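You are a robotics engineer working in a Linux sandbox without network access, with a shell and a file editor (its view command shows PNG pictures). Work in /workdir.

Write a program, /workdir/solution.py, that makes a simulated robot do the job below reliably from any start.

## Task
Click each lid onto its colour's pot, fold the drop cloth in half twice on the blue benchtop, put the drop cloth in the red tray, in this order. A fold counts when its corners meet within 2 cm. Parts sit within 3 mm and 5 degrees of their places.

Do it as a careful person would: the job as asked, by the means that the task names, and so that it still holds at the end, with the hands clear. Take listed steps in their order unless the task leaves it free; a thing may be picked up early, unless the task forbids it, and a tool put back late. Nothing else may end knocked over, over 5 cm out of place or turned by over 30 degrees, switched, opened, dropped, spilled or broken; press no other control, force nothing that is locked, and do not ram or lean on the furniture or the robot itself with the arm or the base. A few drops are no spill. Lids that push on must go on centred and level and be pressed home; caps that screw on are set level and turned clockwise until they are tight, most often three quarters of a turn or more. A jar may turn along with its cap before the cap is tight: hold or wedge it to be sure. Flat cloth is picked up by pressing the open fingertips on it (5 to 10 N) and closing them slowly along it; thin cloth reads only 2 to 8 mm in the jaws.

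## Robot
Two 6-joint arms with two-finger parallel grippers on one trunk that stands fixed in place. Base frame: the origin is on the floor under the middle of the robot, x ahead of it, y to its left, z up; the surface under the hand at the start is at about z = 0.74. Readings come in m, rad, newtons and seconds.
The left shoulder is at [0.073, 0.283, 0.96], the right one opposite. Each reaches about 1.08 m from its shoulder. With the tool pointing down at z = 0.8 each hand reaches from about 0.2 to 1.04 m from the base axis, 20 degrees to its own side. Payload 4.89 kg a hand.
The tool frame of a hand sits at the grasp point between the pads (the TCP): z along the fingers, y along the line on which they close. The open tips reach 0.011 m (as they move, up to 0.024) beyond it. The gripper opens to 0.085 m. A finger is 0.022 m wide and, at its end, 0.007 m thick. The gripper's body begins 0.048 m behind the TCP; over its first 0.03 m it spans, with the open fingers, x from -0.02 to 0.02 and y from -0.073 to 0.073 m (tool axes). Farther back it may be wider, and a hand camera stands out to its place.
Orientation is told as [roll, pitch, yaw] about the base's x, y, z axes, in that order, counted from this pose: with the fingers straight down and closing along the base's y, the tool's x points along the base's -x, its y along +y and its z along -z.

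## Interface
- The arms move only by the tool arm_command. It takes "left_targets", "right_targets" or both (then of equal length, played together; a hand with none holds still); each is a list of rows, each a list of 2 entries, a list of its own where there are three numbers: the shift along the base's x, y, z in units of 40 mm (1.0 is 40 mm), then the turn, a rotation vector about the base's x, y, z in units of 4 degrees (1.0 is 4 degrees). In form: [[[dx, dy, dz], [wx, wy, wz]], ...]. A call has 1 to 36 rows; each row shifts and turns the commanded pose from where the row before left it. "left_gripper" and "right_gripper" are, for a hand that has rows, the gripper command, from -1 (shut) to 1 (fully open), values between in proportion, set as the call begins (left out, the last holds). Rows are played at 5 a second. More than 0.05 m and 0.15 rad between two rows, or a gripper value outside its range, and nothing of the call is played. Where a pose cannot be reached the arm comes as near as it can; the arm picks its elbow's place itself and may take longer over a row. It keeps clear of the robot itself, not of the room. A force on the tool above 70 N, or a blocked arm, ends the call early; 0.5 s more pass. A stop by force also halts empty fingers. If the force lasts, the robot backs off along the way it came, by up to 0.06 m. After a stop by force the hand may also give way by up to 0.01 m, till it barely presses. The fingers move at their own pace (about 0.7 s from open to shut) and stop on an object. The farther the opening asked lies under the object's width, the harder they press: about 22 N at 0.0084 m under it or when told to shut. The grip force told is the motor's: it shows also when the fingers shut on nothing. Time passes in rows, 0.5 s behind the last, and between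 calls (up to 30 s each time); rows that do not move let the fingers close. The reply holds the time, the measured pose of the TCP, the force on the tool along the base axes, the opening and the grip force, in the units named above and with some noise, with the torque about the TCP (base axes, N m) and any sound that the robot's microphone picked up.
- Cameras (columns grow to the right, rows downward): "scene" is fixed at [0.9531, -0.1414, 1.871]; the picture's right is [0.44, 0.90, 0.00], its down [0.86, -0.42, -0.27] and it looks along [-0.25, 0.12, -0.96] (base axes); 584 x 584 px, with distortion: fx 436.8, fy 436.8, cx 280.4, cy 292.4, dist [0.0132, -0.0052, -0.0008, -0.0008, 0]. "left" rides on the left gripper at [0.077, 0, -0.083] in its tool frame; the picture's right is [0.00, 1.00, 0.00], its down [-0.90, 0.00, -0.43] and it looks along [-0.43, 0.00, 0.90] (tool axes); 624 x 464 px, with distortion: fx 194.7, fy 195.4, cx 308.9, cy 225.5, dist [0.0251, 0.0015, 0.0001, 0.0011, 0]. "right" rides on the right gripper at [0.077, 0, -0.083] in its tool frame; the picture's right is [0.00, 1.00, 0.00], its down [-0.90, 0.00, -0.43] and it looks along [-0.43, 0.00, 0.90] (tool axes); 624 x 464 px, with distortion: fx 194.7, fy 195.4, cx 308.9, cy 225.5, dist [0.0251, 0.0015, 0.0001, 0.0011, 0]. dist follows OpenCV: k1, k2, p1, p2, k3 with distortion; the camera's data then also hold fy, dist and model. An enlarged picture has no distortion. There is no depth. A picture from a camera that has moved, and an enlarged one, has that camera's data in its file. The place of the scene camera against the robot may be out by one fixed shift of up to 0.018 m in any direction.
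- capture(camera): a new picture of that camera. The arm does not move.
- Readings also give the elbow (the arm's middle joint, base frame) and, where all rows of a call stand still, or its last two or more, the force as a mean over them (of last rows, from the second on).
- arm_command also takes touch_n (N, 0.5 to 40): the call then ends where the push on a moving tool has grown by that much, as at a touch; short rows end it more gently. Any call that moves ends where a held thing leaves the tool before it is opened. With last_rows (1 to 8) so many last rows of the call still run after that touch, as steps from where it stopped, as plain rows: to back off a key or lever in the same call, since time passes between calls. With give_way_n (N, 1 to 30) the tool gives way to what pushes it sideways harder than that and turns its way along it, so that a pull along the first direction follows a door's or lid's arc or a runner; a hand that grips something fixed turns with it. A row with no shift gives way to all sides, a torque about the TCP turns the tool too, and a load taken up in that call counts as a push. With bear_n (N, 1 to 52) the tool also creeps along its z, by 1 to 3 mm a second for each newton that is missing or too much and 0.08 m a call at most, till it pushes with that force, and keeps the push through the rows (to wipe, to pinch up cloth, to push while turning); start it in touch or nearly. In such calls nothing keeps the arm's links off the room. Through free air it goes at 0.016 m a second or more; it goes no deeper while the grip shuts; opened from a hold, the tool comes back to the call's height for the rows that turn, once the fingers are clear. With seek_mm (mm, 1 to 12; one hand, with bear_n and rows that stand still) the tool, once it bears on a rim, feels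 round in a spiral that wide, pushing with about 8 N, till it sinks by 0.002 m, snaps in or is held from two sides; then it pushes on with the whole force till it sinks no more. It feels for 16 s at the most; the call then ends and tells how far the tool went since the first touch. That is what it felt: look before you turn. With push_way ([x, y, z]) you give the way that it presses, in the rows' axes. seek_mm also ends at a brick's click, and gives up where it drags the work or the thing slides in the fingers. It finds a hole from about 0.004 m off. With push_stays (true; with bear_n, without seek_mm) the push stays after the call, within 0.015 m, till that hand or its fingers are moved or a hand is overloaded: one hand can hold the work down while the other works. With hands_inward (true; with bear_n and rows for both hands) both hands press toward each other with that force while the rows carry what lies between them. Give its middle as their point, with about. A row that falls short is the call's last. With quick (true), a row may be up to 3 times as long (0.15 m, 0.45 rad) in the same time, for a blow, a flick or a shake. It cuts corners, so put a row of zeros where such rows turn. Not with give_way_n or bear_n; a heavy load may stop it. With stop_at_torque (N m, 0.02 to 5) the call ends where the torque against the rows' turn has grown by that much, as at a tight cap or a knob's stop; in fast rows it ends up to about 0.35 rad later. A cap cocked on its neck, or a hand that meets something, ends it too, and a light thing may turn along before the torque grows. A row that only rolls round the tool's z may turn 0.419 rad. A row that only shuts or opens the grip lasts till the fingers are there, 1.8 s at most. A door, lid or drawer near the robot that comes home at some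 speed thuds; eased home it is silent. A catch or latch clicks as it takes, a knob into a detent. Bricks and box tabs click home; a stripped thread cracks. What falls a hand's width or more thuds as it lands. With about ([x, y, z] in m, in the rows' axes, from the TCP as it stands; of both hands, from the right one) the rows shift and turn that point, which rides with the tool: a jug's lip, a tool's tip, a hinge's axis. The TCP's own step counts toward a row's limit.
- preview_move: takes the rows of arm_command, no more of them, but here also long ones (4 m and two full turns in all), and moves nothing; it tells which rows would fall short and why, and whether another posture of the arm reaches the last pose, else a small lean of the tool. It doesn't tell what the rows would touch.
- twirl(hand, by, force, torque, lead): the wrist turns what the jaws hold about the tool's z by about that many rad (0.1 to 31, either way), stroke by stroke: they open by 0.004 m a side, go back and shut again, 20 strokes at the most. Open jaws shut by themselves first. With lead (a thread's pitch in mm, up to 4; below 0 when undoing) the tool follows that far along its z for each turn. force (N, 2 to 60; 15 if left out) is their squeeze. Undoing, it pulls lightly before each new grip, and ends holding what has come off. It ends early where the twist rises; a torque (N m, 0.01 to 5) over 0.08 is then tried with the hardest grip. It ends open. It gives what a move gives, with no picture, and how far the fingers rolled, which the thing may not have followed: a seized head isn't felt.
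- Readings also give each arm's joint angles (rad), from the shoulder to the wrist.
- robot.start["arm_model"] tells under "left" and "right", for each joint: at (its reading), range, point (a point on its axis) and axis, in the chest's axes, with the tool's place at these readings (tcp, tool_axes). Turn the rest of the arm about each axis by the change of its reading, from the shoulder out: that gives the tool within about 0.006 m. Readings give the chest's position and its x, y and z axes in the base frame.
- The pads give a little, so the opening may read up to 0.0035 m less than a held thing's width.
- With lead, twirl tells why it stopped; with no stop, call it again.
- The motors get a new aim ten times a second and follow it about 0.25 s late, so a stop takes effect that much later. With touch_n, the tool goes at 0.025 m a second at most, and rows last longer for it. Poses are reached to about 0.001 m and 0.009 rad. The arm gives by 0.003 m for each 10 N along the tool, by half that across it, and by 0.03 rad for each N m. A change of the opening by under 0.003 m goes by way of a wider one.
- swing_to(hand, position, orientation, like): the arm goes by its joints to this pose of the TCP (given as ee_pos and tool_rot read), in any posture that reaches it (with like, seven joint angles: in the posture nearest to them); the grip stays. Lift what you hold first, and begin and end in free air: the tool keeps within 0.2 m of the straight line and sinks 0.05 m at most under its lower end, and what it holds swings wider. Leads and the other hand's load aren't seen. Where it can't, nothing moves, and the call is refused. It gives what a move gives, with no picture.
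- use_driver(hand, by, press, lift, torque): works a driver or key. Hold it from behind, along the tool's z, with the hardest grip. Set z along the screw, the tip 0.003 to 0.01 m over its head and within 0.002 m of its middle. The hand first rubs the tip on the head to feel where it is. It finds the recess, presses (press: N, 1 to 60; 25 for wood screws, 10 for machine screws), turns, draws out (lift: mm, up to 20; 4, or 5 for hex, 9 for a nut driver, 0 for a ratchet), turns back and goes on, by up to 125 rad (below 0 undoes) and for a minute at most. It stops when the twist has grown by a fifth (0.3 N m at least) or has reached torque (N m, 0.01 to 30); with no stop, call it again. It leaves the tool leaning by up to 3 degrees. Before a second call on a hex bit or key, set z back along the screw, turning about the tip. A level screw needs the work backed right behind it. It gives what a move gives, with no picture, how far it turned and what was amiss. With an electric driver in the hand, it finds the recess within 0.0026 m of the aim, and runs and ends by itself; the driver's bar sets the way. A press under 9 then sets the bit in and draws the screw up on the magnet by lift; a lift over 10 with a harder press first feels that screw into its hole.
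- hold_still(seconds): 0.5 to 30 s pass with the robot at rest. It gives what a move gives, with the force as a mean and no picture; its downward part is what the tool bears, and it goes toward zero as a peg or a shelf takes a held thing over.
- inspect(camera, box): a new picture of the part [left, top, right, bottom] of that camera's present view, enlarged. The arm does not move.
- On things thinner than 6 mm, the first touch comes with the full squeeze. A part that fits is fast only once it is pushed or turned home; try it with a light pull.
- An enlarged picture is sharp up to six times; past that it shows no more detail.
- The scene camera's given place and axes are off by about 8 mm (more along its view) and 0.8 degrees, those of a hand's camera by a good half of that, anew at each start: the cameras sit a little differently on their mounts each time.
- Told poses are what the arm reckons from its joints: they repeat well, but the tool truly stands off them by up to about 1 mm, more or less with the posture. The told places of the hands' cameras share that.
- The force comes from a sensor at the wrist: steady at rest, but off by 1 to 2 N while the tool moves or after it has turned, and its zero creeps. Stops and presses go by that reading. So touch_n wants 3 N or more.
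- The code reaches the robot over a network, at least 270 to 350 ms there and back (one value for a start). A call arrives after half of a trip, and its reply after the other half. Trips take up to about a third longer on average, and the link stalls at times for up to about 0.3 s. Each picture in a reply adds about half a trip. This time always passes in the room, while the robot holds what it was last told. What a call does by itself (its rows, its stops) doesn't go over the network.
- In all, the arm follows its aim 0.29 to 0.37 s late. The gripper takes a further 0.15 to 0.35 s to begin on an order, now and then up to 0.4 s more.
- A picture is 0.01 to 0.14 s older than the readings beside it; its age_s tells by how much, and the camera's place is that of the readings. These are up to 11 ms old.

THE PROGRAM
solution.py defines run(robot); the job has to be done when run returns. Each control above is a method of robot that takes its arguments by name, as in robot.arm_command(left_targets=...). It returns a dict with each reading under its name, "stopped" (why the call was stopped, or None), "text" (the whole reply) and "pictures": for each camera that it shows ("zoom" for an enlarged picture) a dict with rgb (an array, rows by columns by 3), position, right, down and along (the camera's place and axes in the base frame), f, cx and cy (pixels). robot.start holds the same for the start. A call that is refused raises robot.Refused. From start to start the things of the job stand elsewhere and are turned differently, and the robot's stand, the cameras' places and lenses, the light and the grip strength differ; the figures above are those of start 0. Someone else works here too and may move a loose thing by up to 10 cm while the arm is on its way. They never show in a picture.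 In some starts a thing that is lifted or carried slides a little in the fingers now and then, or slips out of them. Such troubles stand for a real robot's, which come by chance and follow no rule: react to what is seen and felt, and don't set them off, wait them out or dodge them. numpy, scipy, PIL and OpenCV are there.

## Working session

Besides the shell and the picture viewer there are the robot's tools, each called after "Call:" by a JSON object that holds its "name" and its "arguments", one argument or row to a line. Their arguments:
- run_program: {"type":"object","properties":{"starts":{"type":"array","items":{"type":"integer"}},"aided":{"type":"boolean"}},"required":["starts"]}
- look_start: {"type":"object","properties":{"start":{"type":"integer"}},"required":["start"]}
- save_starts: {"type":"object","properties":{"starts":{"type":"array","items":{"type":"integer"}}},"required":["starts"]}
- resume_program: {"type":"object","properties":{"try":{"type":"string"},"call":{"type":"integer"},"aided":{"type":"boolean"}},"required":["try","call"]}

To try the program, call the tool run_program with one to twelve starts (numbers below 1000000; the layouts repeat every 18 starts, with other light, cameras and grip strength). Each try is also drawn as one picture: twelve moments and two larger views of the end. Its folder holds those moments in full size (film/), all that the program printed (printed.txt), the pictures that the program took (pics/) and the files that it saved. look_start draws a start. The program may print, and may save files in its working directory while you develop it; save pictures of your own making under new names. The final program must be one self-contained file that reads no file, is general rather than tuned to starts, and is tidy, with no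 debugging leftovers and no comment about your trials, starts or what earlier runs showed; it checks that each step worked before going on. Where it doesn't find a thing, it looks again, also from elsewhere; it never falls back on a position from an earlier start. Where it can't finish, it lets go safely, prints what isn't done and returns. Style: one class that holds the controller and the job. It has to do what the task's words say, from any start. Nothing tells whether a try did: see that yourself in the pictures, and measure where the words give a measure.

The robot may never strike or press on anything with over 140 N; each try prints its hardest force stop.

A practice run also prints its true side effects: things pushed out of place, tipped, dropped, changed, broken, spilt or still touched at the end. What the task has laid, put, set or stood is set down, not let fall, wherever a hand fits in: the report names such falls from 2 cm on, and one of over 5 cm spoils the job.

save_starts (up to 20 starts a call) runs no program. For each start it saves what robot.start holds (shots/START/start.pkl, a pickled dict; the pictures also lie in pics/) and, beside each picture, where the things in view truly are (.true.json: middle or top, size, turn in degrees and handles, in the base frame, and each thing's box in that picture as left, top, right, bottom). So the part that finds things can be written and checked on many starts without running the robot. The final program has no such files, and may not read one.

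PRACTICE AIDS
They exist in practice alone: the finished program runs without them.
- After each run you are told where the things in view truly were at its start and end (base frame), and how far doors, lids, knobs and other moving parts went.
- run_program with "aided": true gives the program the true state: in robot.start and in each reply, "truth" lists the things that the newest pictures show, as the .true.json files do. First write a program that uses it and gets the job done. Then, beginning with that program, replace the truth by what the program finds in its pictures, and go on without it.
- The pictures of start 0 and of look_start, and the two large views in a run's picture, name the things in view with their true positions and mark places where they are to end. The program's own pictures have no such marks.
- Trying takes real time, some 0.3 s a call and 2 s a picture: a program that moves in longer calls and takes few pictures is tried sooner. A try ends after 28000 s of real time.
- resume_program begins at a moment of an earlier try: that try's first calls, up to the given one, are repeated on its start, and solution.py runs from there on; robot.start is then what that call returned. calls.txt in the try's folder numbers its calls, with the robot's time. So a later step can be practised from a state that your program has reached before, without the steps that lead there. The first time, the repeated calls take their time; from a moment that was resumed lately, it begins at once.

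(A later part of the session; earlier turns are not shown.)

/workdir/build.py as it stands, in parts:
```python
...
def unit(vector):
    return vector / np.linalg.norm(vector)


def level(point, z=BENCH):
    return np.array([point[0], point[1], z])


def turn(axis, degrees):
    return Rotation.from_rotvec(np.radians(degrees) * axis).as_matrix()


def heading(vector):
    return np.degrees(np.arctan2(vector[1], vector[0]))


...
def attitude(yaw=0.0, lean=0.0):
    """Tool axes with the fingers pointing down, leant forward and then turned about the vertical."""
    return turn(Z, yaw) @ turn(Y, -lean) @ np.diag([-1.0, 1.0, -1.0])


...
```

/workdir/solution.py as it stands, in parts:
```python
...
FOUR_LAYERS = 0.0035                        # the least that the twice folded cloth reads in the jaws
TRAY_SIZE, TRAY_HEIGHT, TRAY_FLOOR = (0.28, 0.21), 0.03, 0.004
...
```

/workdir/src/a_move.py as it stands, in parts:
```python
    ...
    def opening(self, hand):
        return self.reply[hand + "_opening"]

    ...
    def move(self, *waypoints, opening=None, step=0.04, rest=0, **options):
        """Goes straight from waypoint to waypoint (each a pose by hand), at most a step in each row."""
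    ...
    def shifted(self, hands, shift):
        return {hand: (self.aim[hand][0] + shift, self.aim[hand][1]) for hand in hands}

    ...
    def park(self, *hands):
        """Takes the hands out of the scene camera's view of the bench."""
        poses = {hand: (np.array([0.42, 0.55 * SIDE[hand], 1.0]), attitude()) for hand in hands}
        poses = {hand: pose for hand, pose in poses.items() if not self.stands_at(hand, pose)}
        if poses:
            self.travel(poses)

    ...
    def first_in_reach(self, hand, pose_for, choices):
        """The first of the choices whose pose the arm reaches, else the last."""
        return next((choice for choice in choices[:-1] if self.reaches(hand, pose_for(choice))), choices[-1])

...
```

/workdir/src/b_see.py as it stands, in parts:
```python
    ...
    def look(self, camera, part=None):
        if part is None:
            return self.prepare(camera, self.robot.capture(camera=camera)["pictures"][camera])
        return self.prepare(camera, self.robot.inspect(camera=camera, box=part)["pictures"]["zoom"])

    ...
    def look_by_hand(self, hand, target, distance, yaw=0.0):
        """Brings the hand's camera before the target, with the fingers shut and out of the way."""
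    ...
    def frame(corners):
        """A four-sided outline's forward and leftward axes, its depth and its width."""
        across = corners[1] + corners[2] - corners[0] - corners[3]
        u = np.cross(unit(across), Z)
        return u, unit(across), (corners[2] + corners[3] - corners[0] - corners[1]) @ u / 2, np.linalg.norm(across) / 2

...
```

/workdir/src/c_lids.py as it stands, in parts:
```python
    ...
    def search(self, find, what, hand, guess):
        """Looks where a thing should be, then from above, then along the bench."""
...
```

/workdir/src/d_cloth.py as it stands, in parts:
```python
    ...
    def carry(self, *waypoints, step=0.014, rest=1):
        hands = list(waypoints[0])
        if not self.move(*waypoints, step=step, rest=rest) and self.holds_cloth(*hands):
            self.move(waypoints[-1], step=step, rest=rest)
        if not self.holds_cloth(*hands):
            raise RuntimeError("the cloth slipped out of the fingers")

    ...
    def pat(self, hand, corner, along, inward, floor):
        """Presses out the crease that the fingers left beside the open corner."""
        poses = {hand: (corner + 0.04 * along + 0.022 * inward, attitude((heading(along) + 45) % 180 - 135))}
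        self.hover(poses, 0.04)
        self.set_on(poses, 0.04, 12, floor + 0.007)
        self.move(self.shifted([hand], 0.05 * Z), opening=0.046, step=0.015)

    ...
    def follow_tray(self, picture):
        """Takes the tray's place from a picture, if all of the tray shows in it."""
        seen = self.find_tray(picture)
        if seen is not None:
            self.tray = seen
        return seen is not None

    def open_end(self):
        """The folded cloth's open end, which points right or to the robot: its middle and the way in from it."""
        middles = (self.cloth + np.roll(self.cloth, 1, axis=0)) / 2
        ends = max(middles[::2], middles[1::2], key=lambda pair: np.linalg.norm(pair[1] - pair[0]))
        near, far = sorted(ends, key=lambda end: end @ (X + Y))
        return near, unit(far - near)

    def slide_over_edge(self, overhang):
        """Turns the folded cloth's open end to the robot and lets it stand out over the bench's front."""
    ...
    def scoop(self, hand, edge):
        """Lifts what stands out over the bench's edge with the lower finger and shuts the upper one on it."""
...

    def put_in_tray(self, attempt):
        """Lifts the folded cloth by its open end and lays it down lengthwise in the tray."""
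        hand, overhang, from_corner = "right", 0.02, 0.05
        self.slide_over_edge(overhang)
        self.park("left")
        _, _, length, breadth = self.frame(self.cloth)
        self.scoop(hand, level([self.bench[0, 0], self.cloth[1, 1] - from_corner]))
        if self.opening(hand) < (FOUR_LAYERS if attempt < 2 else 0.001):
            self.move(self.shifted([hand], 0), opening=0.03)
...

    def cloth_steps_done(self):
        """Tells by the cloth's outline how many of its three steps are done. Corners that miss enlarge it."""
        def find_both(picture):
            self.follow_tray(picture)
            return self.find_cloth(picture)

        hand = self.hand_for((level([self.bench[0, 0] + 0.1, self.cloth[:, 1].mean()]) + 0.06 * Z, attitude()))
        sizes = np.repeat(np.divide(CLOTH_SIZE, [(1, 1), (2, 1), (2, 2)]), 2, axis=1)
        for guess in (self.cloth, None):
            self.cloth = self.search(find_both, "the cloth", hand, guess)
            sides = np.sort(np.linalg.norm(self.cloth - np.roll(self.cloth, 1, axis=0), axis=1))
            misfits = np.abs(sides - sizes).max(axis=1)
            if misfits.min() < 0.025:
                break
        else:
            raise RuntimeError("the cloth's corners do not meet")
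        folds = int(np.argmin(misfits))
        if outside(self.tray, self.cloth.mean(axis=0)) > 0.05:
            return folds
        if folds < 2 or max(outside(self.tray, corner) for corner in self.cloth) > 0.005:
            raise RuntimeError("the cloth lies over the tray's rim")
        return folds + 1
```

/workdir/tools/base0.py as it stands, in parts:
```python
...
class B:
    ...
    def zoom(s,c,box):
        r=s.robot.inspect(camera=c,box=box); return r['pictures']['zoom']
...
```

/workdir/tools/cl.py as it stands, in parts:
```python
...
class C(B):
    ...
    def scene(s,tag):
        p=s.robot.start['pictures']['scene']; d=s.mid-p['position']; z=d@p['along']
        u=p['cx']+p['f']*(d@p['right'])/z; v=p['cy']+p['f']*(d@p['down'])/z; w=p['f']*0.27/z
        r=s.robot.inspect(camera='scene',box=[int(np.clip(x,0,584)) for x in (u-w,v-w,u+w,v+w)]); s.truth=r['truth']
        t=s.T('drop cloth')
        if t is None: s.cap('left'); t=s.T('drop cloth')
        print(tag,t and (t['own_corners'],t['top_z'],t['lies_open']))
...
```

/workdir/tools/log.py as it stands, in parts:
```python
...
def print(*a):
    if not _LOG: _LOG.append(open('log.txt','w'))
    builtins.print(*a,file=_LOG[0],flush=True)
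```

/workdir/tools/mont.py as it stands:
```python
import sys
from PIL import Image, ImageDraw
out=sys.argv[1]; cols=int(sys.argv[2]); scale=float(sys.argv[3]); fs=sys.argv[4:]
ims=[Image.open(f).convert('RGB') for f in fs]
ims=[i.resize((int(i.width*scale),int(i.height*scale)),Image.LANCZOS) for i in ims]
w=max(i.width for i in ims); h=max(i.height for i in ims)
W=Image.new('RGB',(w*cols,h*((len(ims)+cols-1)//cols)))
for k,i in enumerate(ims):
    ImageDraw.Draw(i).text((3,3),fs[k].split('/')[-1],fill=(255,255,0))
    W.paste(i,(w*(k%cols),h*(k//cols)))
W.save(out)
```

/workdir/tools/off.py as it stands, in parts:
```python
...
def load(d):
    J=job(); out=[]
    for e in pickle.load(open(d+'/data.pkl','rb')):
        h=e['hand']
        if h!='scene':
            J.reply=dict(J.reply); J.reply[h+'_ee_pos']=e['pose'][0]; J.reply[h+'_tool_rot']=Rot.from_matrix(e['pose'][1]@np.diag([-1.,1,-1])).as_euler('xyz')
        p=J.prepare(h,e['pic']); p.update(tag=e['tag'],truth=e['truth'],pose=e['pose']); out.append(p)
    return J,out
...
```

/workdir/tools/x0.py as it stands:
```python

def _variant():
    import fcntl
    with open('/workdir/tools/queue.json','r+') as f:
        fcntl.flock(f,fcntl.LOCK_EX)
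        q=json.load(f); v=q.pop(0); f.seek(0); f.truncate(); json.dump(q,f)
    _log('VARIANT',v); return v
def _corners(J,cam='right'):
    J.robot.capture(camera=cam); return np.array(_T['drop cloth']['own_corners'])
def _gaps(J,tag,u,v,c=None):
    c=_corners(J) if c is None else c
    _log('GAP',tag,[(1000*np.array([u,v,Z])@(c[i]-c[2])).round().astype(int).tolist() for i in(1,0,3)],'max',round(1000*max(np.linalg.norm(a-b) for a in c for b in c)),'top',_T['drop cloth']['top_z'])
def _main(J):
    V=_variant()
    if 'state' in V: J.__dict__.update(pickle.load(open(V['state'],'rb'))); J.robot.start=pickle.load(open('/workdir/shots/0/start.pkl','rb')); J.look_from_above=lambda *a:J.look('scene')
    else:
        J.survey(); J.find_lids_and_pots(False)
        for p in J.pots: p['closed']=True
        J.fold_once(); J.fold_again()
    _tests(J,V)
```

View /tmp/m.png

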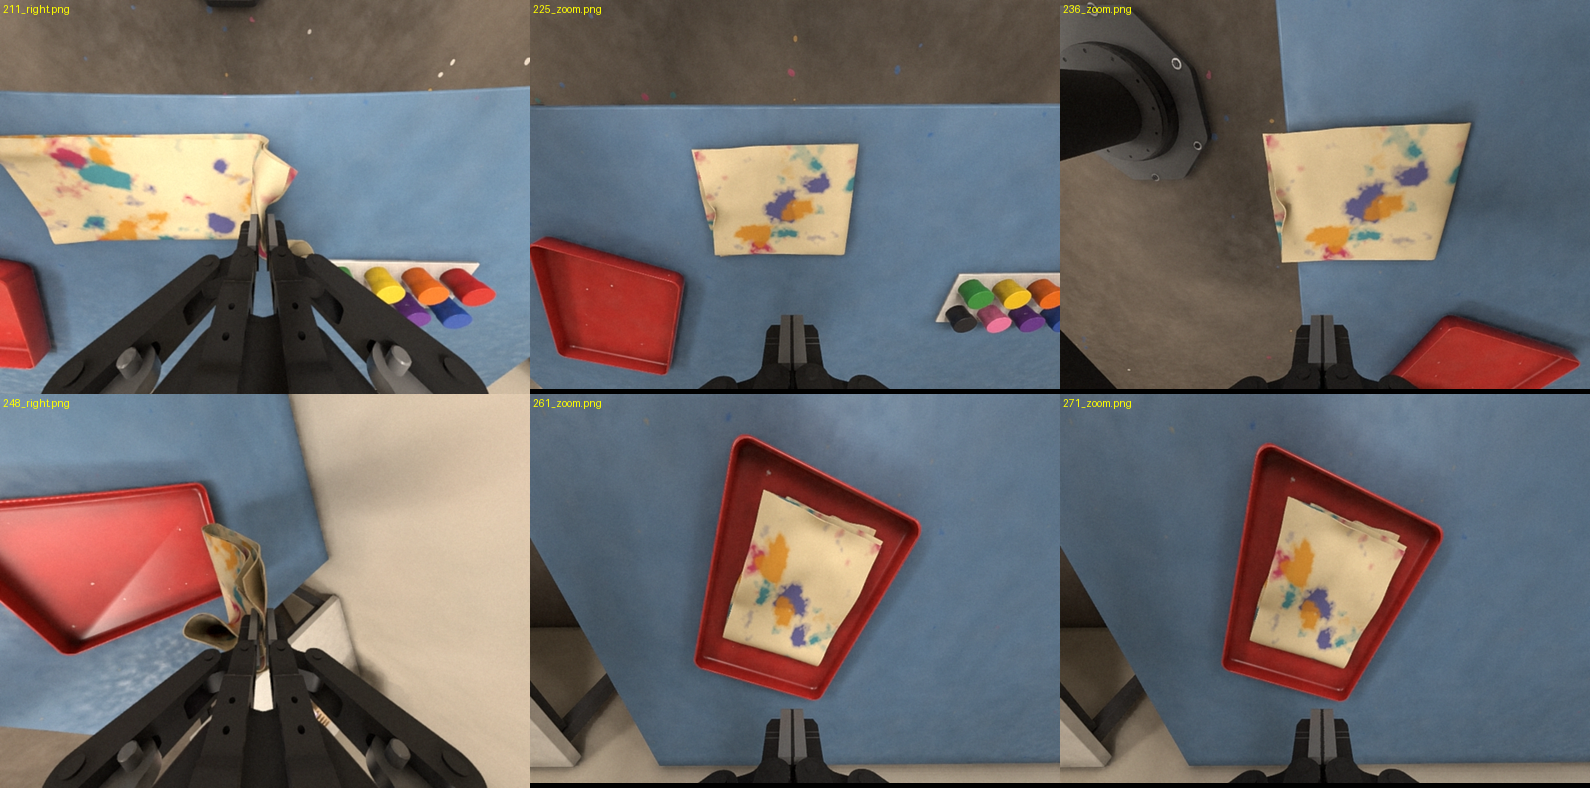

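```bash
cd /workdir && python3 - <<'E'
p='src/d_cloth.py'; s=open(p).read()
old=s[s.index('    def put_in_tray(self'):s.index('    def cloth_steps_done')]
new='''    def lay_in_tray(self, hand, length, hang, off_middle):
        """Sets the hanging cloth's lower end down at the tray's far end and draws the rest out flat toward the robot."""
        def over_tray(forward, height, least_lean):
            """The hand leans back about as it did at the bench's edge, which keeps the layers flush."""
            way, across, depth, width = self.frame(self.tray)
            u = way if depth > width else across
            v, askew = np.cross(Z, u), forward / hang           # held off its middle, the cloth hangs askew
            place = self.tray.mean(axis=0) + off_middle * (1 - askew) * v + (length / 2 - hang + forward) * u + height * Z

            def pose(lean):
                return place, turn(Z, heading(u) - 8 * askew) @ turn(Y, -lean) @ attitude(-90)

            return {hand: pose(self.first_in_reach(hand, pose, range(least_lean, 66, 10)))}

        self.carry(over_tray(hang, hang + 0.07, 30))
        if not self.follow_tray(self.look(hand)):
            self.follow_tray(self.look("scene"))
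        self.carry(*(over_tray(*point) for point in eval(K.get('path','((hang, hang + 0.07, 52), (hang, hang + 0.02, 52),(hang - 0.045, hang - 0.02, 52), (0.035, 0.07, 52),(0.01, 0.042, 45), (-0.003, 0.032, 45))'),{'hang':hang,'h':hang})))
        self.look(hand)
        self.let_go([hand], 0.008 * Z - 0.02 * unit(level(self.aim[hand][1][:, 1], 0)), 0.036)

    def put_in_tray(self, attempt):
        """Lifts the folded cloth by its open end and lays it down lengthwise in the tray."""
        hand, overhang, from_corner = "right", 0.02, 0.05
        self.slide_over_edge(overhang)
        self.park("left")
        _, _, length, breadth = self.frame(self.cloth)
        self.scoop(hand, level([self.bench[0, 0], self.cloth[1, 1] - from_corner]))
        if self.opening(hand) < (FOUR_LAYERS if attempt < 2 else 0.001):
            self.move(self.shifted([hand], 0), opening=0.03)
            self.move(self.shifted([hand], -0.06 * X), step=0.01)
            return
        (start, axes), hang = self.aim[hand], length - overhang - 0.005
        self.carry({hand: (start + 0.02 * X + 0.045 * Z, turn(Y, 14) @ axes)},
                   {hand: (start + 0.08 * X + (hang + 0.05) * Z, turn(Y, -30) @ attitude(-90))})
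        self.lay_in_tray(hand, length, hang, breadth / 2 - from_corner)
        self.cloth = self.search(self.find_cloth, "the cloth", hand, self.tray)
        end, inward = self.open_end()
        self.pat(hand, end + breadth / 2 * np.cross(Z, inward), np.cross(inward, Z), inward, TRAY_FLOOR)

'''
open(p,'w').write(s.replace(old,new))
E
cat > tools/x4.py <<'E'

def _state(J,tag):
    c=_corners(J); t=_T['drop cloth']; way,across,depth,width=J.frame(J.tray); u=way if depth>width else across; B=np.array([u,np.cross(Z,u),Z]); o=J.tray.mean(axis=0)
    f=lambda p:(1000*B@p).round().astype(int).tolist()
    print(tag,'mid',f(np.array(t['centre'])-o),'bottom',f(c[2]-o),[f(c[i]-c[2]) for i in(1,0,3)],'max',round(1000*max(np.linalg.norm(a-b) for a in c for b in c)),'top',t['top_z'])
def _main(J):
    K.update(_variant()); print(K)
    x,y,yaw=K['tray']; R=turn(Z,yaw+90)
    J.tray=np.array([level([x,y])+R@[a*.14,b*.105,0] for a,b in((-1,-1),(-1,1),(1,1),(1,-1))]); J.follow_tray=lambda p:True
    J.pots=[{'closed':True}]
    let=J.let_go
    def let_go(*a): _state(J,'held'); let(*a)
    J.let_go=let_go
    J.lay_in_tray('right',K['len'],K['len']-.025,.027)
    J.look_by_hand('right',J.tray.mean(axis=0),.3); _state(J,'laid')
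E
./mk tools/dev.py tools/x0.py tools/x4.py; grep "=> find_cloth" runs/040_start246/log.txt | tail -3 | head -1; grep "=> find_cloth" runs/039_start235/log.txt | tail -3 | head -1;  sed -n 195,222p runs/041_start1003/calls.txt | tr '\n' ';'; python3 -c "
import json,glob
print([t for t in json.load(open(glob.glob('/workdir/shots/0/pics/*scene.true.json')[0])) if t['name']=='drop cloth'])" 2>&1 | cut -c1-900
```

```text
983 solution.py
=> find_cloth [[0.5582, -0.2424], [0.5518, -0.0823], [0.7605, -0.0809], [0.7659, -0.2389]] 
=> find_cloth [[0.5515, -0.21], [0.5505, -0.058], [0.7525, -0.056], [0.7555, -0.211]] 
195 375.8 s arm_command;196 383.6 s arm_command;197 385.5 s arm_command;198 385.8 s preview_move;199 388.2 s arm_command;200 388.6 s inspect;201 389.2 s preview_move;202 393.6 s arm_command;203 396.1 s arm_command;204 397.9 s arm_command;205 401.0 s arm_command;206 406.1 s arm_command;207 406.5 s preview_move;208 414.7 s arm_command;209 416.1 s arm_command;210 416.5 s capture;211 417.1 s preview_move;212 417.4 s preview_move;213 417.8 s preview_move;214 418.1 s preview_move;215 418.4 s preview_move;216 418.8 s preview_move;217 425.5 s arm_command;218 427.1 s arm_command;219 428.7 s arm_command;220 430.6 s arm_command;221 430.9 s preview_move;222 436.4 s arm_command;Traceback (most recent call last):
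  File "<string>", line 3, in <module>
    print([t for t in json.load(open(glob.glob('/workdir/shots/0/pics/*scene.true.json')[0])) if t['name']=='drop cloth'])
                                                                                                 ~^^^^^^^^
TypeError: string indices must be integers, not 'str'
```

```bash
cd /workdir && python3 -c "
import json,glob
d=json.load(open(glob.glob('/workdir/shots/0/pics/*scene.true.json')[0])); s=json.dumps(d); i=s.find('drop cloth'); print(s[i-10:i+500])"
cat > tools/queue.json <<'E'
[{"tray":[0.896,-0.389,-111],"len":0.205},
 {"tray":[0.896,-0.389,-111],"len":0.2,"path":"((h+.015,h+.07,52),(h+.015,h+.02,52),(h-.03,h-.02,52),(.035,.07,52),(.01,.042,45),(-.003,.032,45))"},
 {"tray":[0.896,-0.389,-111],"len":0.2,"path":"((h+.015,h+.07,52),(h+.015,h+.02,52),(h-.03,h-.02,52),(.075,.115,52),(.03,.075,52),(.012,.042,45),(.005,.032,45))"}]
E
```

```text
{"name": "drop cloth", "centre": [0.773, -0.071, 0.741], "corners": [[0.633, 0.135, 0.741], [0.614, -0.262, 0.741], [0.911, -0.273, 0.741], [0.93, 0.115, 0.741]], "top_z": 0.751, "own_corners": [[0.633, 0.135, 0.741], [0.614, -0.262, 0.741], [0.911, -0.273, 0.741], [0.93, 0.115, 0.741]], "lies_open": 1.0, "box": [178, 254, 363, 419]}, {"name": "blue benchtop", "top": [0.935, -0.05, 0.74], "size": [0.7, 1.38], "yaw": 0.0}, {"name": "cloth tray", "top": [0.765, -0.428, 0.744], "size": [0.204, 0.274], "yaw":
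```

Call:
{"name": "resume_program", "arguments": {
  "try": "041_start1003",
  "call": 206,
  "aided": true
}}

```text
start 1003: the program ran to its end; ended at 439 s after 20 calls; force stops 0; side effects: none; picture: runs/042_start1003/film.png
truly, at the start (base frame, m): red pot lid middle [0.615, 0.26, 0.746], turned -79.0 degrees; orange pot lid middle [0.63, 0.364, 0.746], turned -10.0 degrees; yellow pot lid middle [0.632, 0.433, 0.746], turned 131.0 degrees; green pot lid middle [0.631, 0.529, 0.746], turned 51.0 degrees; blue pot lid middle [0.739, 0.294, 0.746], turned -99.0 degrees; purple pot lid middle [0.707, 0.2, 0.746], turned 118.0 degrees; pink pot lid middle [0.727, 0.376, 0.746], turned -140.0 degrees; black pot lid middle [0.775, 0.532, 0.746], turned 120.0 degrees; drop cloth middle [0.786, -0.043, 0.741], its own corners [[0.622, 0.144, 0.741], [0.652, -0.252, 0.741], [0.948, -0.227, 0.741], [0.919, 0.16, 0.741]], 100% lying open; blue benchtop top [0.935, 0.0, 0.74], turned 0.0 degrees; cloth tray top [0.896, -0.389, 0.744], turned -111.0 degrees; paint pot set middle [0.865, 0.335, 0.758], turned -90.0 degrees
truly, at the end (base frame, m): red pot lid middle [0.836, 0.424, 0.774], turned -80.0 degrees; orange pot lid middle [0.836, 0.364, 0.774], turned -50.0 degrees; yellow pot lid middle [0.836, 0.304, 0.774], turned 132.0 degrees; green pot lid middle [0.836, 0.244, 0.774], turned 50.0 degrees; blue pot lid middle [0.896, 0.424, 0.774], turned -99.0 degrees; purple pot lid middle [0.896, 0.364, 0.774], turned 118.0 degrees; pink pot lid middle [0.896, 0.304, 0.774], turned -140.0 degrees; black pot lid middle [0.896, 0.244, 0.774], turned 120.0 degrees; drop cloth middle [0.887, -0.383, 0.751], its own corners [[0.825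, -0.282, 0.747], [0.824, -0.286, 0.745], [0.815, -0.291, 0.745], [0.83, -0.283, 0.749]], 26% lying open; blue benchtop top [0.935, 0.0, 0.74], turned 0.0 degrees; cloth tray top [0.896, -0.389, 0.744], turned -111.0 degrees; red tray middle [0.896, -0.389, 0.755], turned -111.0 degrees
{'tray': [0.896, -0.389, -111], 'len': 0.205}
held mid [-10, 3, 15] bottom [-109, 55, 23] [[4, 1, -2], [7, 19, 19], [15, 19, 24]] max 34 top 0.789
laid mid [-11, 2, 11] bottom [-111, 62, 5] [[7, 8, 0], [6, 12, 2], [11, 13, 4]] max 17 top 0.765
```

Call:
{"name": "resume_program", "arguments": {
  "try": "041_start1003",
  "call": 206,
  "aided": true
}}

```text
start 1003: the program ran to its end; ended at 438 s after 20 calls; force stops 0; side effects: none; picture: runs/043_start1003/film.png
truly, at the start (base frame, m): red pot lid middle [0.615, 0.26, 0.746], turned -79.0 degrees; orange pot lid middle [0.63, 0.364, 0.746], turned -10.0 degrees; yellow pot lid middle [0.632, 0.433, 0.746], turned 131.0 degrees; green pot lid middle [0.631, 0.529, 0.746], turned 51.0 degrees; blue pot lid middle [0.739, 0.294, 0.746], turned -99.0 degrees; purple pot lid middle [0.707, 0.2, 0.746], turned 118.0 degrees; pink pot lid middle [0.727, 0.376, 0.746], turned -140.0 degrees; black pot lid middle [0.775, 0.532, 0.746], turned 120.0 degrees; drop cloth middle [0.786, -0.043, 0.741], its own corners [[0.622, 0.144, 0.741], [0.652, -0.252, 0.741], [0.948, -0.227, 0.741], [0.919, 0.16, 0.741]], 100% lying open; blue benchtop top [0.935, 0.0, 0.74], turned 0.0 degrees; cloth tray top [0.896, -0.389, 0.744], turned -111.0 degrees; paint pot set middle [0.865, 0.335, 0.758], turned -90.0 degrees
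truly, at the end (base frame, m): red pot lid middle [0.836, 0.424, 0.774], turned -80.0 degrees; orange pot lid middle [0.836, 0.364, 0.774], turned -50.0 degrees; yellow pot lid middle [0.836, 0.304, 0.774], turned 132.0 degrees; green pot lid middle [0.836, 0.244, 0.774], turned 50.0 degrees; blue pot lid middle [0.896, 0.424, 0.774], turned -99.0 degrees; purple pot lid middle [0.896, 0.364, 0.774], turned 118.0 degrees; pink pot lid middle [0.896, 0.304, 0.774], turned -140.0 degrees; black pot lid middle [0.896, 0.244, 0.774], turned 120.0 degrees; drop cloth middle [0.892, -0.381, 0.747], its own corners [[0.824, -0.28, 0.748], [0.825, -0.283, 0.747], [0.824, -0.287, 0.745], [0.829, -0.282, 0.752]], 27% lying open; blue benchtop top [0.935, 0.0, 0.74], turned 0.0 degrees; cloth tray top [0.896, -0.389, 0.744], turned -111.0 degrees; red tray middle [0.896, -0.389, 0.755], turned -111.0 degrees
{'tray': [0.896, -0.389, -111], 'len': 0.2, 'path': '((h+.015,h+.07,52),(h+.015,h+.02,52),(h-.03,h-.02,52),(.035,.07,52),(.01,.042,45),(-.003,.032,45))'}
held mid [-6, 6, 12] bottom [-98, 66, 34] [[0, 4, 0], [-1, 7, 6], [9, 8, 13]] max 17 top 0.788
laid mid [-7, 6, 7] bottom [-104, 69, 5] [[0, 4, 2], [-3, 7, 3], [3, 6, 7]] max 10 top 0.759
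```

Call:
{"name": "resume_program", "arguments": {
  "try": "041_start1003",
  "call": 206,
  "aided": true
}}

```text
start 1003: the program ran to its end; ended at 439 s after 21 calls; force stops 0; side effects: none; picture: runs/044_start1003/film.png
truly, at the start (base frame, m): red pot lid middle [0.615, 0.26, 0.746], turned -79.0 degrees; orange pot lid middle [0.63, 0.364, 0.746], turned -10.0 degrees; yellow pot lid middle [0.632, 0.433, 0.746], turned 131.0 degrees; green pot lid middle [0.631, 0.529, 0.746], turned 51.0 degrees; blue pot lid middle [0.739, 0.294, 0.746], turned -99.0 degrees; purple pot lid middle [0.707, 0.2, 0.746], turned 118.0 degrees; pink pot lid middle [0.727, 0.376, 0.746], turned -140.0 degrees; black pot lid middle [0.775, 0.532, 0.746], turned 120.0 degrees; drop cloth middle [0.786, -0.043, 0.741], its own corners [[0.622, 0.144, 0.741], [0.652, -0.252, 0.741], [0.948, -0.227, 0.741], [0.919, 0.16, 0.741]], 100% lying open; blue benchtop top [0.935, 0.0, 0.74], turned 0.0 degrees; cloth tray top [0.896, -0.389, 0.744], turned -111.0 degrees; paint pot set middle [0.865, 0.335, 0.758], turned -90.0 degrees
truly, at the end (base frame, m): red pot lid middle [0.836, 0.424, 0.774], turned -80.0 degrees; orange pot lid middle [0.836, 0.364, 0.774], turned -50.0 degrees; yellow pot lid middle [0.836, 0.304, 0.774], turned 132.0 degrees; green pot lid middle [0.836, 0.244, 0.774], turned 50.0 degrees; blue pot lid middle [0.896, 0.424, 0.774], turned -99.0 degrees; purple pot lid middle [0.896, 0.364, 0.774], turned 118.0 degrees; pink pot lid middle [0.896, 0.304, 0.774], turned -140.0 degrees; black pot lid middle [0.896, 0.244, 0.774], turned 120.0 degrees; drop cloth middle [0.897, -0.386, 0.747], its own corners [[0.832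, -0.285, 0.748], [0.833, -0.287, 0.747], [0.832, -0.291, 0.745], [0.837, -0.286, 0.752]], 27% lying open; blue benchtop top [0.935, 0.0, 0.74], turned 0.0 degrees; cloth tray top [0.896, -0.389, 0.744], turned -111.0 degrees; red tray middle [0.896, -0.389, 0.755], turned -111.0 degrees
{'tray': [0.896, -0.389, -111], 'len': 0.2, 'path': '((h+.015,h+.07,52),(h+.015,h+.02,52),(h-.03,h-.02,52),(.075,.115,52),(.03,.075,52),(.012,.042,45),(.005,.032,45))'}
held mid [2, 3, 12] bottom [-90, 65, 34] [[0, 3, 1], [0, 6, 6], [8, 7, 13]] max 17 top 0.788
laid mid [0, 3, 7] bottom [-95, 69, 5] [[0, 4, 2], [-2, 6, 3], [3, 6, 7]] max 10 top 0.759
```

```bash
cd /workdir && cat > tools/queue.json <<'E'
[{"tray":[0.875,-0.538,-99],"len":0.2,"path":"((h+.015,h+.07,52),(h+.015,h+.02,52),(h-.03,h-.02,52),(.03,.075,52),(.011,.042,45),(.002,.032,45))"},
 {"tray":[0.901,-0.447,-88],"len":0.2,"path":"((h+.015,h+.07,52),(h+.015,h+.02,52),(h-.03,h-.02,52),(.03,.075,52),(.011,.042,45),(.002,.032,45))"}]
E
grep -H "held thing" runs/*/log.txt | cut -c1-170; echo; grep -l "=> close_pots" runs/*/log.txt | wc -l; for f in $(grep -l "=> close_pot " runs/*/log.txt); do echo -n "$(dirname $f | cut -c6-):$(grep -c '=> close_pot False' $f) "; done
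```

```text
runs/008_start127/log.txt:lift 11.8 ('left', [0.9284, 0.0981, 0.7692], [0.6, 0.1, -0.3], 0.0, 26.1) ('right', [0.934, -0.2764, 0.7685], [0.5, -0.2, 0.0], 0.002, 38.2) ['s
runs/010_start1/log.txt:lift 24.5 ('left', [0.9322, 0.1101, 0.7783], [2.0, 1.5, -1.9], 0.0016, 21.9) ('right', [0.9425, -0.2716, 0.7766], [0.7, 3.3, -1.3], 0.0, 15.9) ['s
runs/010_start1/log.txt:lift 49.9 ('left', [0.8959, 0.1025, 0.7741], [1.0, 2.3, -2.1], 0.0021, 21.8) ('right', [0.8964, -0.2773, 0.7719], [0.9, 3.1, -1.5], 0.0, 15.4) ['s
runs/010_start12/log.txt:close 126.6 ('left', [0.8493, 0.0537, 0.7677], [-0.8, 0.8, 3.3], 0.002, 37.6) ('right', [0.8995, -0.3011, 0.7675], [2.4, 1.0, 5.2], 0.0, 30.6) ['
runs/010_start19/log.txt:lift 25.0 ('left', [0.9349, 0.0973, 0.7704], [0.3, -1.9, -1.1], 0.0029, 30.5) ('right', [0.9585, -0.2569, 0.7722], [1.4, -1.0, 0.1], 0.0, 24.6) [
runs/011_start1/log.txt:None 26.3 ('left', [0.8683, 0.1013, 0.8572], [3.1, 1.2, -1.9], 0.0021, 22.2) ('right', [0.8725, -0.2801, 0.8567], [0.7, 6.0, -1.5], 0.0, 17.5) ['s
runs/011_start13/log.txt:lift 20.8 ('right', [0.9584, -0.2086, 0.7696], [1.8, -0.5, 0.5], 0.0, 29.3) ['stopped in row 4 (right hand): the held thing left the tool; the co
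runs/011_start16/log.txt:None 39.5 ('left', [0.7708, -0.0212, 0.8903], [-0.1, 2.9, 2.2], 0.0017, 24.4) ('right', [0.8134, -0.3947, 0.8904], [-0.9, -0.7, -1.2], 0.0, 20.5)
runs/011_start34/log.txt:lift 10.7 ('left', [0.9149, -0.0133, 0.7753], [-0.6, -1.7, 0.0], 0.0019, 41.4) ('right', [0.9414, -0.3689, 0.7725], [2.8, 1.9, -3.2], 0.0, 33.1) 
runs/011_start37/log.txt:lift 19.9 ('right', [0.9305, -0.2707, 0.7723], [-0.9, -1.1, 0.7], 0.0, 24.5) ['stopped in row 4 (right hand): the held thing left the tool; the c
runs/013_start55/log.txt:lift 10.7 ('left', [0.6462, 0.0942, 0.7704], [-0.1, 2.0, 1.2], 0.0, 21.1) ('right', [0.6521, -0.2767, 0.7691], [1.0, -0.1, -1.7], 0.0, 21.3) ['st
runs/017_start1/log.txt:more 123.7 ('right', [0.7056, -0.3162, 0.7667], [-0.1, 0.2, 1.1], 0.0203, 0.1) ['stopped in row 3 (right hand): the held thing left the tool; the 
runs/017_start34/log.txt:None 127.6 ('right', [0.6918, -0.415, 0.7926], [-0.2, 1.0, -1.7], 0.0061, 40.8) ['stopped in row 4 (right hand): the held thing left the tool; th
runs/017_start55/log.txt:more 91.6 ('right', [0.724, -0.2769, 0.7673], [-0.1, -0.6, 1.3], 0.0201, 0.1) ['stopped in row 3 (right hand): the held thing left the tool; the 
runs/021_start205/log.txt:194 382.7 {'bear_n': 17.8} r n3 [0.8162, -0.1257, 0.7674] F[0.5, -0.8, 1.7] op 0.0188 stopped in row 3 (right hand): the held thing left the too
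runs/021_start211/log.txt:223 449.5 {'bear_n': 17.9} r n3 [0.7004, -0.1877, 0.7671] F[0.0, -0.1, 1.0] op 0.0196 stopped in row 3 (right hand): the held thing left the too
runs/023_start1/log.txt:105 202.3  r n5 [0.7253, -0.0696, 0.7766] F[0.8, 6.6, -1.3] op 0.0705 stopped in row 4 (right hand): the held thing left the tool; the commanded p
runs/023_start1/log.txt:126 247.6  r n5 [0.7408, -0.0699, 0.7737] F[0.2, 6.4, -1.2] op 0.0699 stopped in row 4 (right hand): the held thing left the tool; the commanded p
runs/023_start2/log.txt:94 188.1  r n5 [0.7371, -0.1587, 0.7781] F[-1.7, 0.4, 2.5] op 0.0696 stopped in row 4 (right hand): the held thing left the tool; the commanded po
runs/023_start9/log.txt:95 187.7  r n5 [0.737, -0.1679, 0.7726] F[-1.4, -0.9, -0.4] op 0.0704 stopped in row 4 (right hand): the held thing left the tool; the commanded p
runs/023_start9/log.txt:128 256.4  r n5 [0.7406, -0.1669, 0.7784] F[-1.0, -0.8, -0.5] op 0.0700 stopped in row 4 (right hand): the held thing left the tool; the commanded
runs/024_start1/log.txt:79 148.6 {'bear_n': 11.3} r n3 [0.7057, -0.216, 0.7656] F[-0.9, 1.3, 2.8] op 0.0281 stopped in row 3 (right hand): the held thing left the tool; t
runs/024_start1/log.txt:147 286.5  r n5 [0.6234, -0.1953, 0.7674] F[0.4, -0.5, 0.4] op 0.0853 stopped in row 3 (right hand): the held thing left the tool; the commanded p
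runs/024_start19/log.txt:95 185.7 {'bear_n': 10.6} r n3 [0.7036, -0.2061, 0.7665] F[-0.5, 0.8, 1.6] op 0.0282 stopped in row 3 (right hand): the held thing left the tool;
runs/024_start19/log.txt:139 274.0  r n5 [0.6307, -0.1861, 0.7678] F[0.9, -0.5, -0.1] op 0.0752 stopped in row 3 (right hand): the held thing left the tool; the commanded
runs/024_start2/log.txt:134 263.1  r n5 [0.6235, -0.2425, 0.7691] F[-0.6, 0.1, 0.1] op 0.0740 stopped in row 3 (right hand): the held thing left the tool; the commanded p
runs/024_start37/log.txt:101 203.0 {'bear_n': 15.0} r n3 [0.71, -0.2021, 0.766] F[-0.5, 1.0, 1.1] op 0.0281 stopped in row 3 (right hand): the held thing left the tool; t
runs/024_start37/log.txt:117 241.7  r n5 [0.7387, -0.0723, 0.7666] F[-0.8, -0.7, -0.1] op 0.0737 stopped in row 3 (right hand): the held thing left the tool; the commande
runs/024_start37/log.txt:156 320.8  r n5 [0.6095, -0.1843, 0.7676] F[-0.1, 0.5, 1.2] op 0.0751 stopped in row 3 (right hand): the held thing left the tool; the commanded 
runs/024_start6/log.txt:97 194.8  r n5 [0.7764, -0.092, 0.7766] F[1.6, -5.1, 1.3] op 0.0703 stopped in row 4 (right hand): the held thing left the tool; the commanded pos
runs/024_start6/log.txt:120 240.8 {'bear_n': 15.6} r n4 [0.7688, -0.239, 0.7663] F[-0.5, 0.8, 1.8] op 0.0281 stopped in row 4 (right hand): the held thing left the tool; 
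runs/024_start9/log.txt:136 257.4  r n5 [0.6201, -0.2625, 0.7693] F[0.5, -0.1, 0.5] op 0.0751 stopped in row 3 (right hand): the held thing left the tool; the commanded p
runs/025_start1/log.txt:91 177.5  r n5 [0.7134, -0.0712, 0.7763] F[1.0, 6.5, -1.0] op 0.0733 stopped in row 4 (right hand): the held thing left the tool; the commanded po
runs/025_start1/log.txt:112 221.7  r n5 [0.7518, -0.069, 0.7716] F[1.0, 6.8, -1.5] op 0.0728 stopped in row 3 (right hand): the held thing left the tool; the commanded po
runs/025_start2/log.txt:114 232.1  r n5 [0.7287, -0.1588, 0.7778] F[-2.1, 0.8, 2.2] op 0.0696 stopped in row 4 (right hand): the held thing left the tool; the commanded p
runs/025_start2/log.txt:135 278.6  r n5 [0.74, -0.1595, 0.7757] F[-2.7, 0.5, 2.2] op 0.0696 stopped in row 4 (right hand): the held thing left the tool; the commanded pos
runs/025_start37/log.txt:114 229.5  r n5 [0.7398, -0.0713, 0.7712] F[-0.7, -1.0, 0.3] op 0.0699 stopped in row 3 (right hand): the held thing left the tool; the commanded
runs/025_start6/log.txt:96 192.4  r n5 [0.7769, -0.0963, 0.7786] F[1.4, -5.9, 1.2] op 0.0733 stopped in row 4 (right hand): the held thing left the tool; the commanded po
runs/025_start9/log.txt:81 154.5 {'bear_n': 9.9} r n2 [0.7191, -0.3292, 0.7675] F[0.5, -0.1, 3.5] op 0.0065 stopped in row 1 (right hand): the held thing left the tool; t
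runs/026_start1/log.txt:81 159.8  r n4 [0.6413, -0.1254, 0.7672] F[0.3, -6.4, 1.5] op 0.0801 stopped in row 3 (right hand): the held thing left the tool; the commanded po
runs/026_start19/log.txt:81 163.3  r n4 [0.6358, -0.1215, 0.7651] F[-2.3, 2.8, 0.6] op 0.0832 stopped in row 3 (right hand): the held thing left the tool; the commanded p
runs/026_start2/log.txt:81 164.5  r n4 [0.6374, -0.1603, 0.7675] F[1.9, 0.0, -1.4] op 0.0792 stopped in row 4 (right hand): the held thing left the tool; the commanded po
runs/026_start2/log.txt:90 179.4  r n4 [0.639, -0.1606, 0.7665] F[2.8, -0.2, -1.7] op 0.0800 stopped in row 3 (right hand): the held thing left the tool; the commanded po
runs/026_start37/log.txt:81 165.3  r n4 [0.6352, -0.1252, 0.7637] F[1.4, 0.5, 0.0] op 0.0800 stopped in row 3 (right hand): the held thing left the tool; the commanded po
runs/026_start6/log.txt:84 166.4  r n4 [0.6921, -0.1468, 0.7659] F[-2.5, 4.8, -1.4] op 0.0795 stopped in row 3 (right hand): the held thing left the tool; the commanded p
runs/026_start9/log.txt:83 165.2  r n4 [0.6406, -0.1602, 0.7656] F[1.8, 0.9, 0.3] op 0.0801 stopped in row 3 (right hand): the held thing left the tool; the commanded pos
runs/039_start239/log.txt:95 167.0  l n15 [0.7325, 0.1988, 0.8131] F[0.4, -1.2, 0.9] g0 op 0.0245 stopped in row 8 (left hand): the held thing left the tool; the commande

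28
020_start182:0 020_start184:3 020_start205:10 020_start206:0 020_start216:3 020_start221:3 021_start205:0 021_start208:0 021_start211:0 021_start216:0 021_start220:1 038_start234:0 038_start237:0 038_start238:0 038_start241:1 038_start244:0 038_start250:0 039_start235:0 039_start236:1 039_start239:2 039_start240:0 039_start242:0 039_start243:0 040_start245:0 040_start246:0 040_start247:0 040_start248:0 040_start249:0 040_start251:0 
```

Call:
{"name": "resume_program", "arguments": {
  "try": "040_start246",
  "call": 206,
  "aided": true
}}

```text
start 246: the program ran to its end; ended at 447 s after 20 calls; force stops 0; side effects: none; picture: runs/045_start246/film.png
truly, at the start (base frame, m): red pot lid middle [0.695, 0.322, 0.746], turned -108.0 degrees; orange pot lid middle [0.636, 0.142, 0.746], turned -159.0 degrees; yellow pot lid middle [0.665, 0.409, 0.746], turned -71.0 degrees; green pot lid middle [0.711, 0.251, 0.746], turned -22.0 degrees; blue pot lid middle [0.634, 0.214, 0.746], turned 66.0 degrees; purple pot lid middle [0.71, 0.105, 0.746], turned -48.0 degrees; pink pot lid middle [0.93, 0.445, 0.746], turned 13.0 degrees; black pot lid middle [0.63, 0.28, 0.746], turned -4.0 degrees; drop cloth middle [0.764, -0.133, 0.741], its own corners [[0.592, 0.047, 0.741], [0.639, -0.348, 0.741], [0.934, -0.309, 0.741], [0.887, 0.076, 0.741]], 100% lying open; blue benchtop top [0.935, -0.1, 0.74], turned 0.0 degrees; cloth tray top [0.875, -0.538, 0.744], turned -99.0 degrees; paint pot set middle [0.865, 0.235, 0.758], turned -90.0 degrees
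truly, at the end (base frame, m): red pot lid middle [0.836, 0.324, 0.774], turned -108.0 degrees; orange pot lid middle [0.836, 0.264, 0.774], turned -159.0 degrees; yellow pot lid middle [0.837, 0.204, 0.774], turned -70.0 degrees; green pot lid middle [0.837, 0.144, 0.774], turned -22.0 degrees; blue pot lid middle [0.896, 0.324, 0.774], turned 66.0 degrees; purple pot lid middle [0.896, 0.264, 0.774], turned -7.0 degrees; pink pot lid middle [0.897, 0.204, 0.774], turned 11.0 degrees; black pot lid middle [0.897, 0.144, 0.774], turned 36.0 degrees; drop cloth middle [0.88, -0.536, 0.75], its own corners [[0.79, -0.456, 0.75], [0.798, -0.449, 0.746], [0.794, -0.454, 0.745], [0.798, -0.455, 0.752]], 26% lying open; blue benchtop top [0.935, -0.1, 0.74], turned 0.0 degrees; cloth tray top [0.875, -0.538, 0.744], turned -99.0 degrees; red tray middle [0.875, -0.538, 0.755], turned -99.0 degrees
{'tray': [0.875, -0.538, -99], 'len': 0.2, 'path': '((h+.015,h+.07,52),(h+.015,h+.02,52),(h-.03,h-.02,52),(.03,.075,52),(.011,.042,45),(.002,.032,45))'}
held mid [5, 3, 12] bottom [-85, 72, 31] [[1, 4, -3], [0, -4, 16], [5, -1, 13]] max 21 top 0.787
laid mid [5, 3, 10] bottom [-93, 70, 5] [[3, 6, 1], [-4, -3, 5], [4, 0, 7]] max 11 top 0.769
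```

Call:
{"name": "resume_program", "arguments": {
  "try": "039_start235",
  "call": 206,
  "aided": true
}}

```text
start 235: the program ran to its end; ended at 409 s after 19 calls; force stops 0; side effects: none; picture: runs/046_start235/film.png
truly, at the start (base frame, m): red pot lid middle [0.741, 0.264, 0.746], turned 4.0 degrees; orange pot lid middle [0.611, 0.209, 0.746], turned -29.0 degrees; yellow pot lid middle [0.692, 0.331, 0.746], turned -31.0 degrees; green pot lid middle [0.667, 0.42, 0.746], turned -95.0 degrees; blue pot lid middle [0.74, 0.511, 0.746], turned -67.0 degrees; purple pot lid middle [0.765, 0.349, 0.746], turned -170.0 degrees; pink pot lid middle [0.822, 0.455, 0.746], turned 171.0 degrees; black pot lid middle [0.596, 0.325, 0.746], turned -121.0 degrees; drop cloth middle [0.79, -0.09, 0.741], its own corners [[0.638, 0.107, 0.741], [0.643, -0.29, 0.741], [0.94, -0.283, 0.741], [0.935, 0.105, 0.741]], 100% lying open; blue benchtop top [0.935, -0.05, 0.74], turned 0.0 degrees; cloth tray top [0.901, -0.447, 0.744], turned -88.0 degrees; paint pot set middle [0.865, 0.285, 0.758], turned -90.0 degrees
truly, at the end (base frame, m): red pot lid middle [0.836, 0.374, 0.774], turned 4.0 degrees; orange pot lid middle [0.836, 0.314, 0.774], turned -28.0 degrees; yellow pot lid middle [0.836, 0.254, 0.774], turned -31.0 degrees; green pot lid middle [0.836, 0.194, 0.774], turned -95.0 degrees; blue pot lid middle [0.896, 0.374, 0.774], turned -67.0 degrees; purple pot lid middle [0.896, 0.314, 0.774], turned -170.0 degrees; pink pot lid middle [0.896, 0.254, 0.774], turned -129.0 degrees; black pot lid middle [0.896, 0.194, 0.774], turned -121.0 degrees; drop cloth middle [0.895, -0.441, 0.747], its own corners [[0.795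, -0.374, 0.75], [0.794, -0.377, 0.746], [0.797, -0.38, 0.745], [0.801, -0.373, 0.752]], 27% lying open; blue benchtop top [0.935, -0.05, 0.74], turned 0.0 degrees; cloth tray top [0.901, -0.447, 0.744], turned -88.0 degrees; red tray middle [0.901, -0.447, 0.755], turned -88.0 degrees
{'tray': [0.901, -0.447, -88], 'len': 0.2, 'path': '((h+.015,h+.07,52),(h+.015,h+.02,52),(h-.03,h-.02,52),(.03,.075,52),(.011,.042,45),(.002,.032,45))'}
held mid [-4, 6, 13] bottom [-96, 66, 35] [[-2, 1, 2], [2, 7, 13], [13, 8, 17]] max 23 top 0.792
laid mid [-6, 6, 7] bottom [-102, 71, 5] [[-3, 3, 1], [-2, 6, 5], [4, 7, 7]] max 11 top 0.759
```

```bash
cd /workdir && for d in runs/041_*; do echo -n "${d:9} "; awk '{c=$4; s=(c=="arm_command")?"a":(c=="inspect")?"I":(c=="capture")?"C":""; printf "%s", s}' $d/calls.txt | cut -c24-175; done; ./py tools/mont.py /tmp/m.png 3 0.7 $(for d in runs/044_* runs/045_* runs/046_*; do ls $d/pics/*zoom.png | tail -1; done)
```

```text
start1000 aIaaaaIaaaaaaIaaaaIaaaaaaIaaaaIaaaaaaIaaaaaIaaaaIaaaaaaIaaaaIaaaaaaIaaaaIaaaaaaIaaaaIaaaaaaIIaIaaaaIaaaaaaaIIaIaIaCaaaaaaaaaaIIaaaaaaIaaaaaaaaaaaIaaCaaa
start1001 aIaaaaIaaaaaaIaaaaIaaaaaaIaaaaIaaaaaaIaaaaIaaaaaaIaaaaIaaaaaaIaaaaIaaaaaaIaaaaIaaaaaaIaaaaIaaaaaaIIaIaIaaCaaaaaaaaaaIIaaaaaaIaaaaaaaaaaIaaCaaaaaaCaaaaaa
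start1002 aIaaaaIaaaaaaIaaaaIaaaaaaIaaaaIaaaaaaIaaaaIaaaaaaIaaaaIaaaaaaIaaaaIaaaaaaIaaaaIaaaaaaIaaaaIaaaaaaIIaIaIaCaaaaaaaaaaIIaaaaaaIaCaaaaaaCaaaaaaaaaaIaaaaaaaI
start1003 aIaaaaIaaaaaaIaaaaIaaaaaaIaaaaIaaaaaaIaaaaIaaaaaaIaaaaIaaaaaaIaaaaIaaaaaaIaaaaIaaaaaaIaaaaIaaaaaaIIaIaIaCaaaaaaaaaaIIaaaaaaIaCaaaaaaCaaaaaaaaaaIaaaaaaaI
start1004 aIaaaaIaaaaaaIaaaaIaaaaaaIaaaaIaaaaaaIaaaaIaaaaaaIaaaaIaaaaaaIaaaaIaaaaaaIaaaaIaaaaaaIaaaaIaaaaaaIIaIaIaCaaaaaaaaaaIIaaaaaaIaCaaaaaaCaaaaaaaaaaIaaaaaaaI
start1005 aIaaaaIaaaaaaIaaaaIaaaaaaIaaaaIaaaaaaIaaaaIaaaaaaIaaaaIaaaaaaIaaaaaIaaaaIaaaaaaIaaaaIaaaaaaIIaIaaaaIaaaaaaIIaIaIaaCaaaaaaaaaaIIaaaaaaIaCaaaaaaCaaaaaaaaa
start1006 aIaaaaIaaaaaaIaaaaaIaaaaIaaaaaaIaaaaIaaaaaaIaaaaIaaaaaaIaaaaIaaaaaaIaaaaIaaaaaaIaaaaIaaaaaaIIaIaaaaIaaaaaaIIaIaIaCaaaaaaaaaaIIaaaaaaIaCaaaaaaCaaaaaaaaaa
start1007 aIaaaaIaaaaaaIaaaaIaaaaaaIaaaaIaaaaaaIaIaaaaIaaaaaaIaaaaIaaaaaaIaaaaIaaaaaaIaaaaIaaaaaaIIaIaaaaIaaaaaaIIaIaIaCaaaaaaaaaaIIaaaaaaIaCaaaaaaCaaaaaaaaaaIaaa
start1008 aIaIaaaaIaaaaaaIaaaaIaaaaaaIaaaaIaaaaaaIaaaaIaaaaaaIaaaaIaaaaaaIaaaaIaaaaaaIaaaaIaaaaaaIIaIaaaaIaaaaaaIIaIaIaCaaaaaaaaaaIIaaaaaaIaCaaaaaaCaaaaaaaaaaIaaa
start1009 aIaaaIaaaaIaaaaaaIaaaaIaaaaaaIaaaaIaaaaaaIaaaaIaaaaaaIaaaaIaaaaaaIaaaaIaaaaaaIaaaaIaaaaaaIIaIaaaaIaaaaaaIIaIaIaCaaaaaaaaaaIIaaaaaaaIaCaaaaaaCaaaaaaaaaaI
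start1010 aIaaaaIaaaaaaIaaaaIaaaaaaIaaaaIaaaaaaIaaaaIaaaaaaIaaaaIaaaaaaIaaaaIaaaaaaIaaaaIaaaaaaIaaaaIaaaaaaIIaIaIaCaaaaaaaaaaIIaaaaaaIaCaaaaaaCaaaaaaaaaaIaaaaaaaI
start1011 aIaaaaaIaaaaIaaaaaaIaaaaIaaaaaaIaaaaIaaaaaaIaaaaIaaaaaaIaaaaIaaaaaaIaaaaaaaIIaIaaaaIaaaaaaIaaaaIaaaaaaIIIIaIaIaIaaaaIaaaaaaIIaIaIaCaaaaaaaaaaIIaaaaaaaIa
```

View /tmp/m.png

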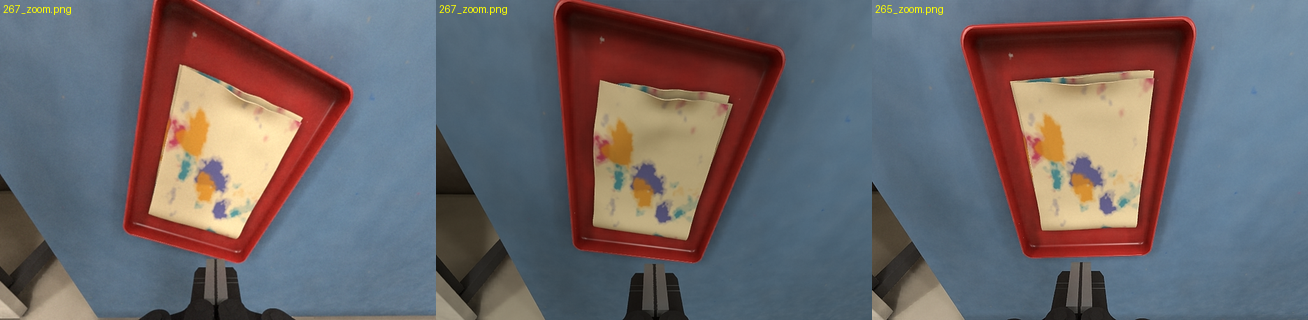

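```bash
cd /workdir && ./py - <<'E'
import glob,json
out=[]
for p in sorted(glob.glob('runs/041_start1011/pics/*zoom.json')):
    j=json.load(open(p)); pos=j.get('position')
    out.append('%s:%s'%(p.split('/')[-1][:3],'S' if pos[2]>1.5 else '%.2f,%.2f,%.2f'%tuple(pos)))
print(' '.join(out))
E
```

```text
004:S 008:0.79,0.01,0.99 011:0.79,0.09,0.90 015:0.82,0.17,0.99 021:0.79,0.02,0.99 024:0.79,-0.06,0.90 028:0.82,-0.14,0.99 034:S 035:S 039:0.59,0.40,0.89 047:0.61,0.27,0.89 054:0.82,0.41,0.88 064:0.68,0.49,0.89 071:0.88,0.35,0.88 081:0.71,0.41,0.89 087:0.82,0.29,0.88 097:0.79,0.59,0.89 103:0.88,0.47,0.88 113:0.71,0.29,0.89 119:0.88,0.41,0.88 128:0.63,0.56,0.89 138:S 139:S 142:0.65,0.39,0.89 148:0.82,0.47,0.88 157:0.71,0.50,0.89 163:0.82,0.35,0.88 171:S 172:S 173:S 174:S 177:0.67,0.46,1.14 181:0.67,0.05,1.14 184:0.56,0.16,0.89 190:0.89,0.29,0.88 198:S 199:S 202:0.84,-0.36,1.08 206:0.74,0.01,1.08 221:0.79,0.26,0.96 222:0.79,-0.21,0.95 233:0.62,0.03,1.08 253:0.62,0.16,1.08 264:0.62,0.16,1.08 292:0.62,0.09,1.08 303:0.66,0.10,1.02 329:0.84,-0.37,1.08 338:0.83,-0.36,1.08
```

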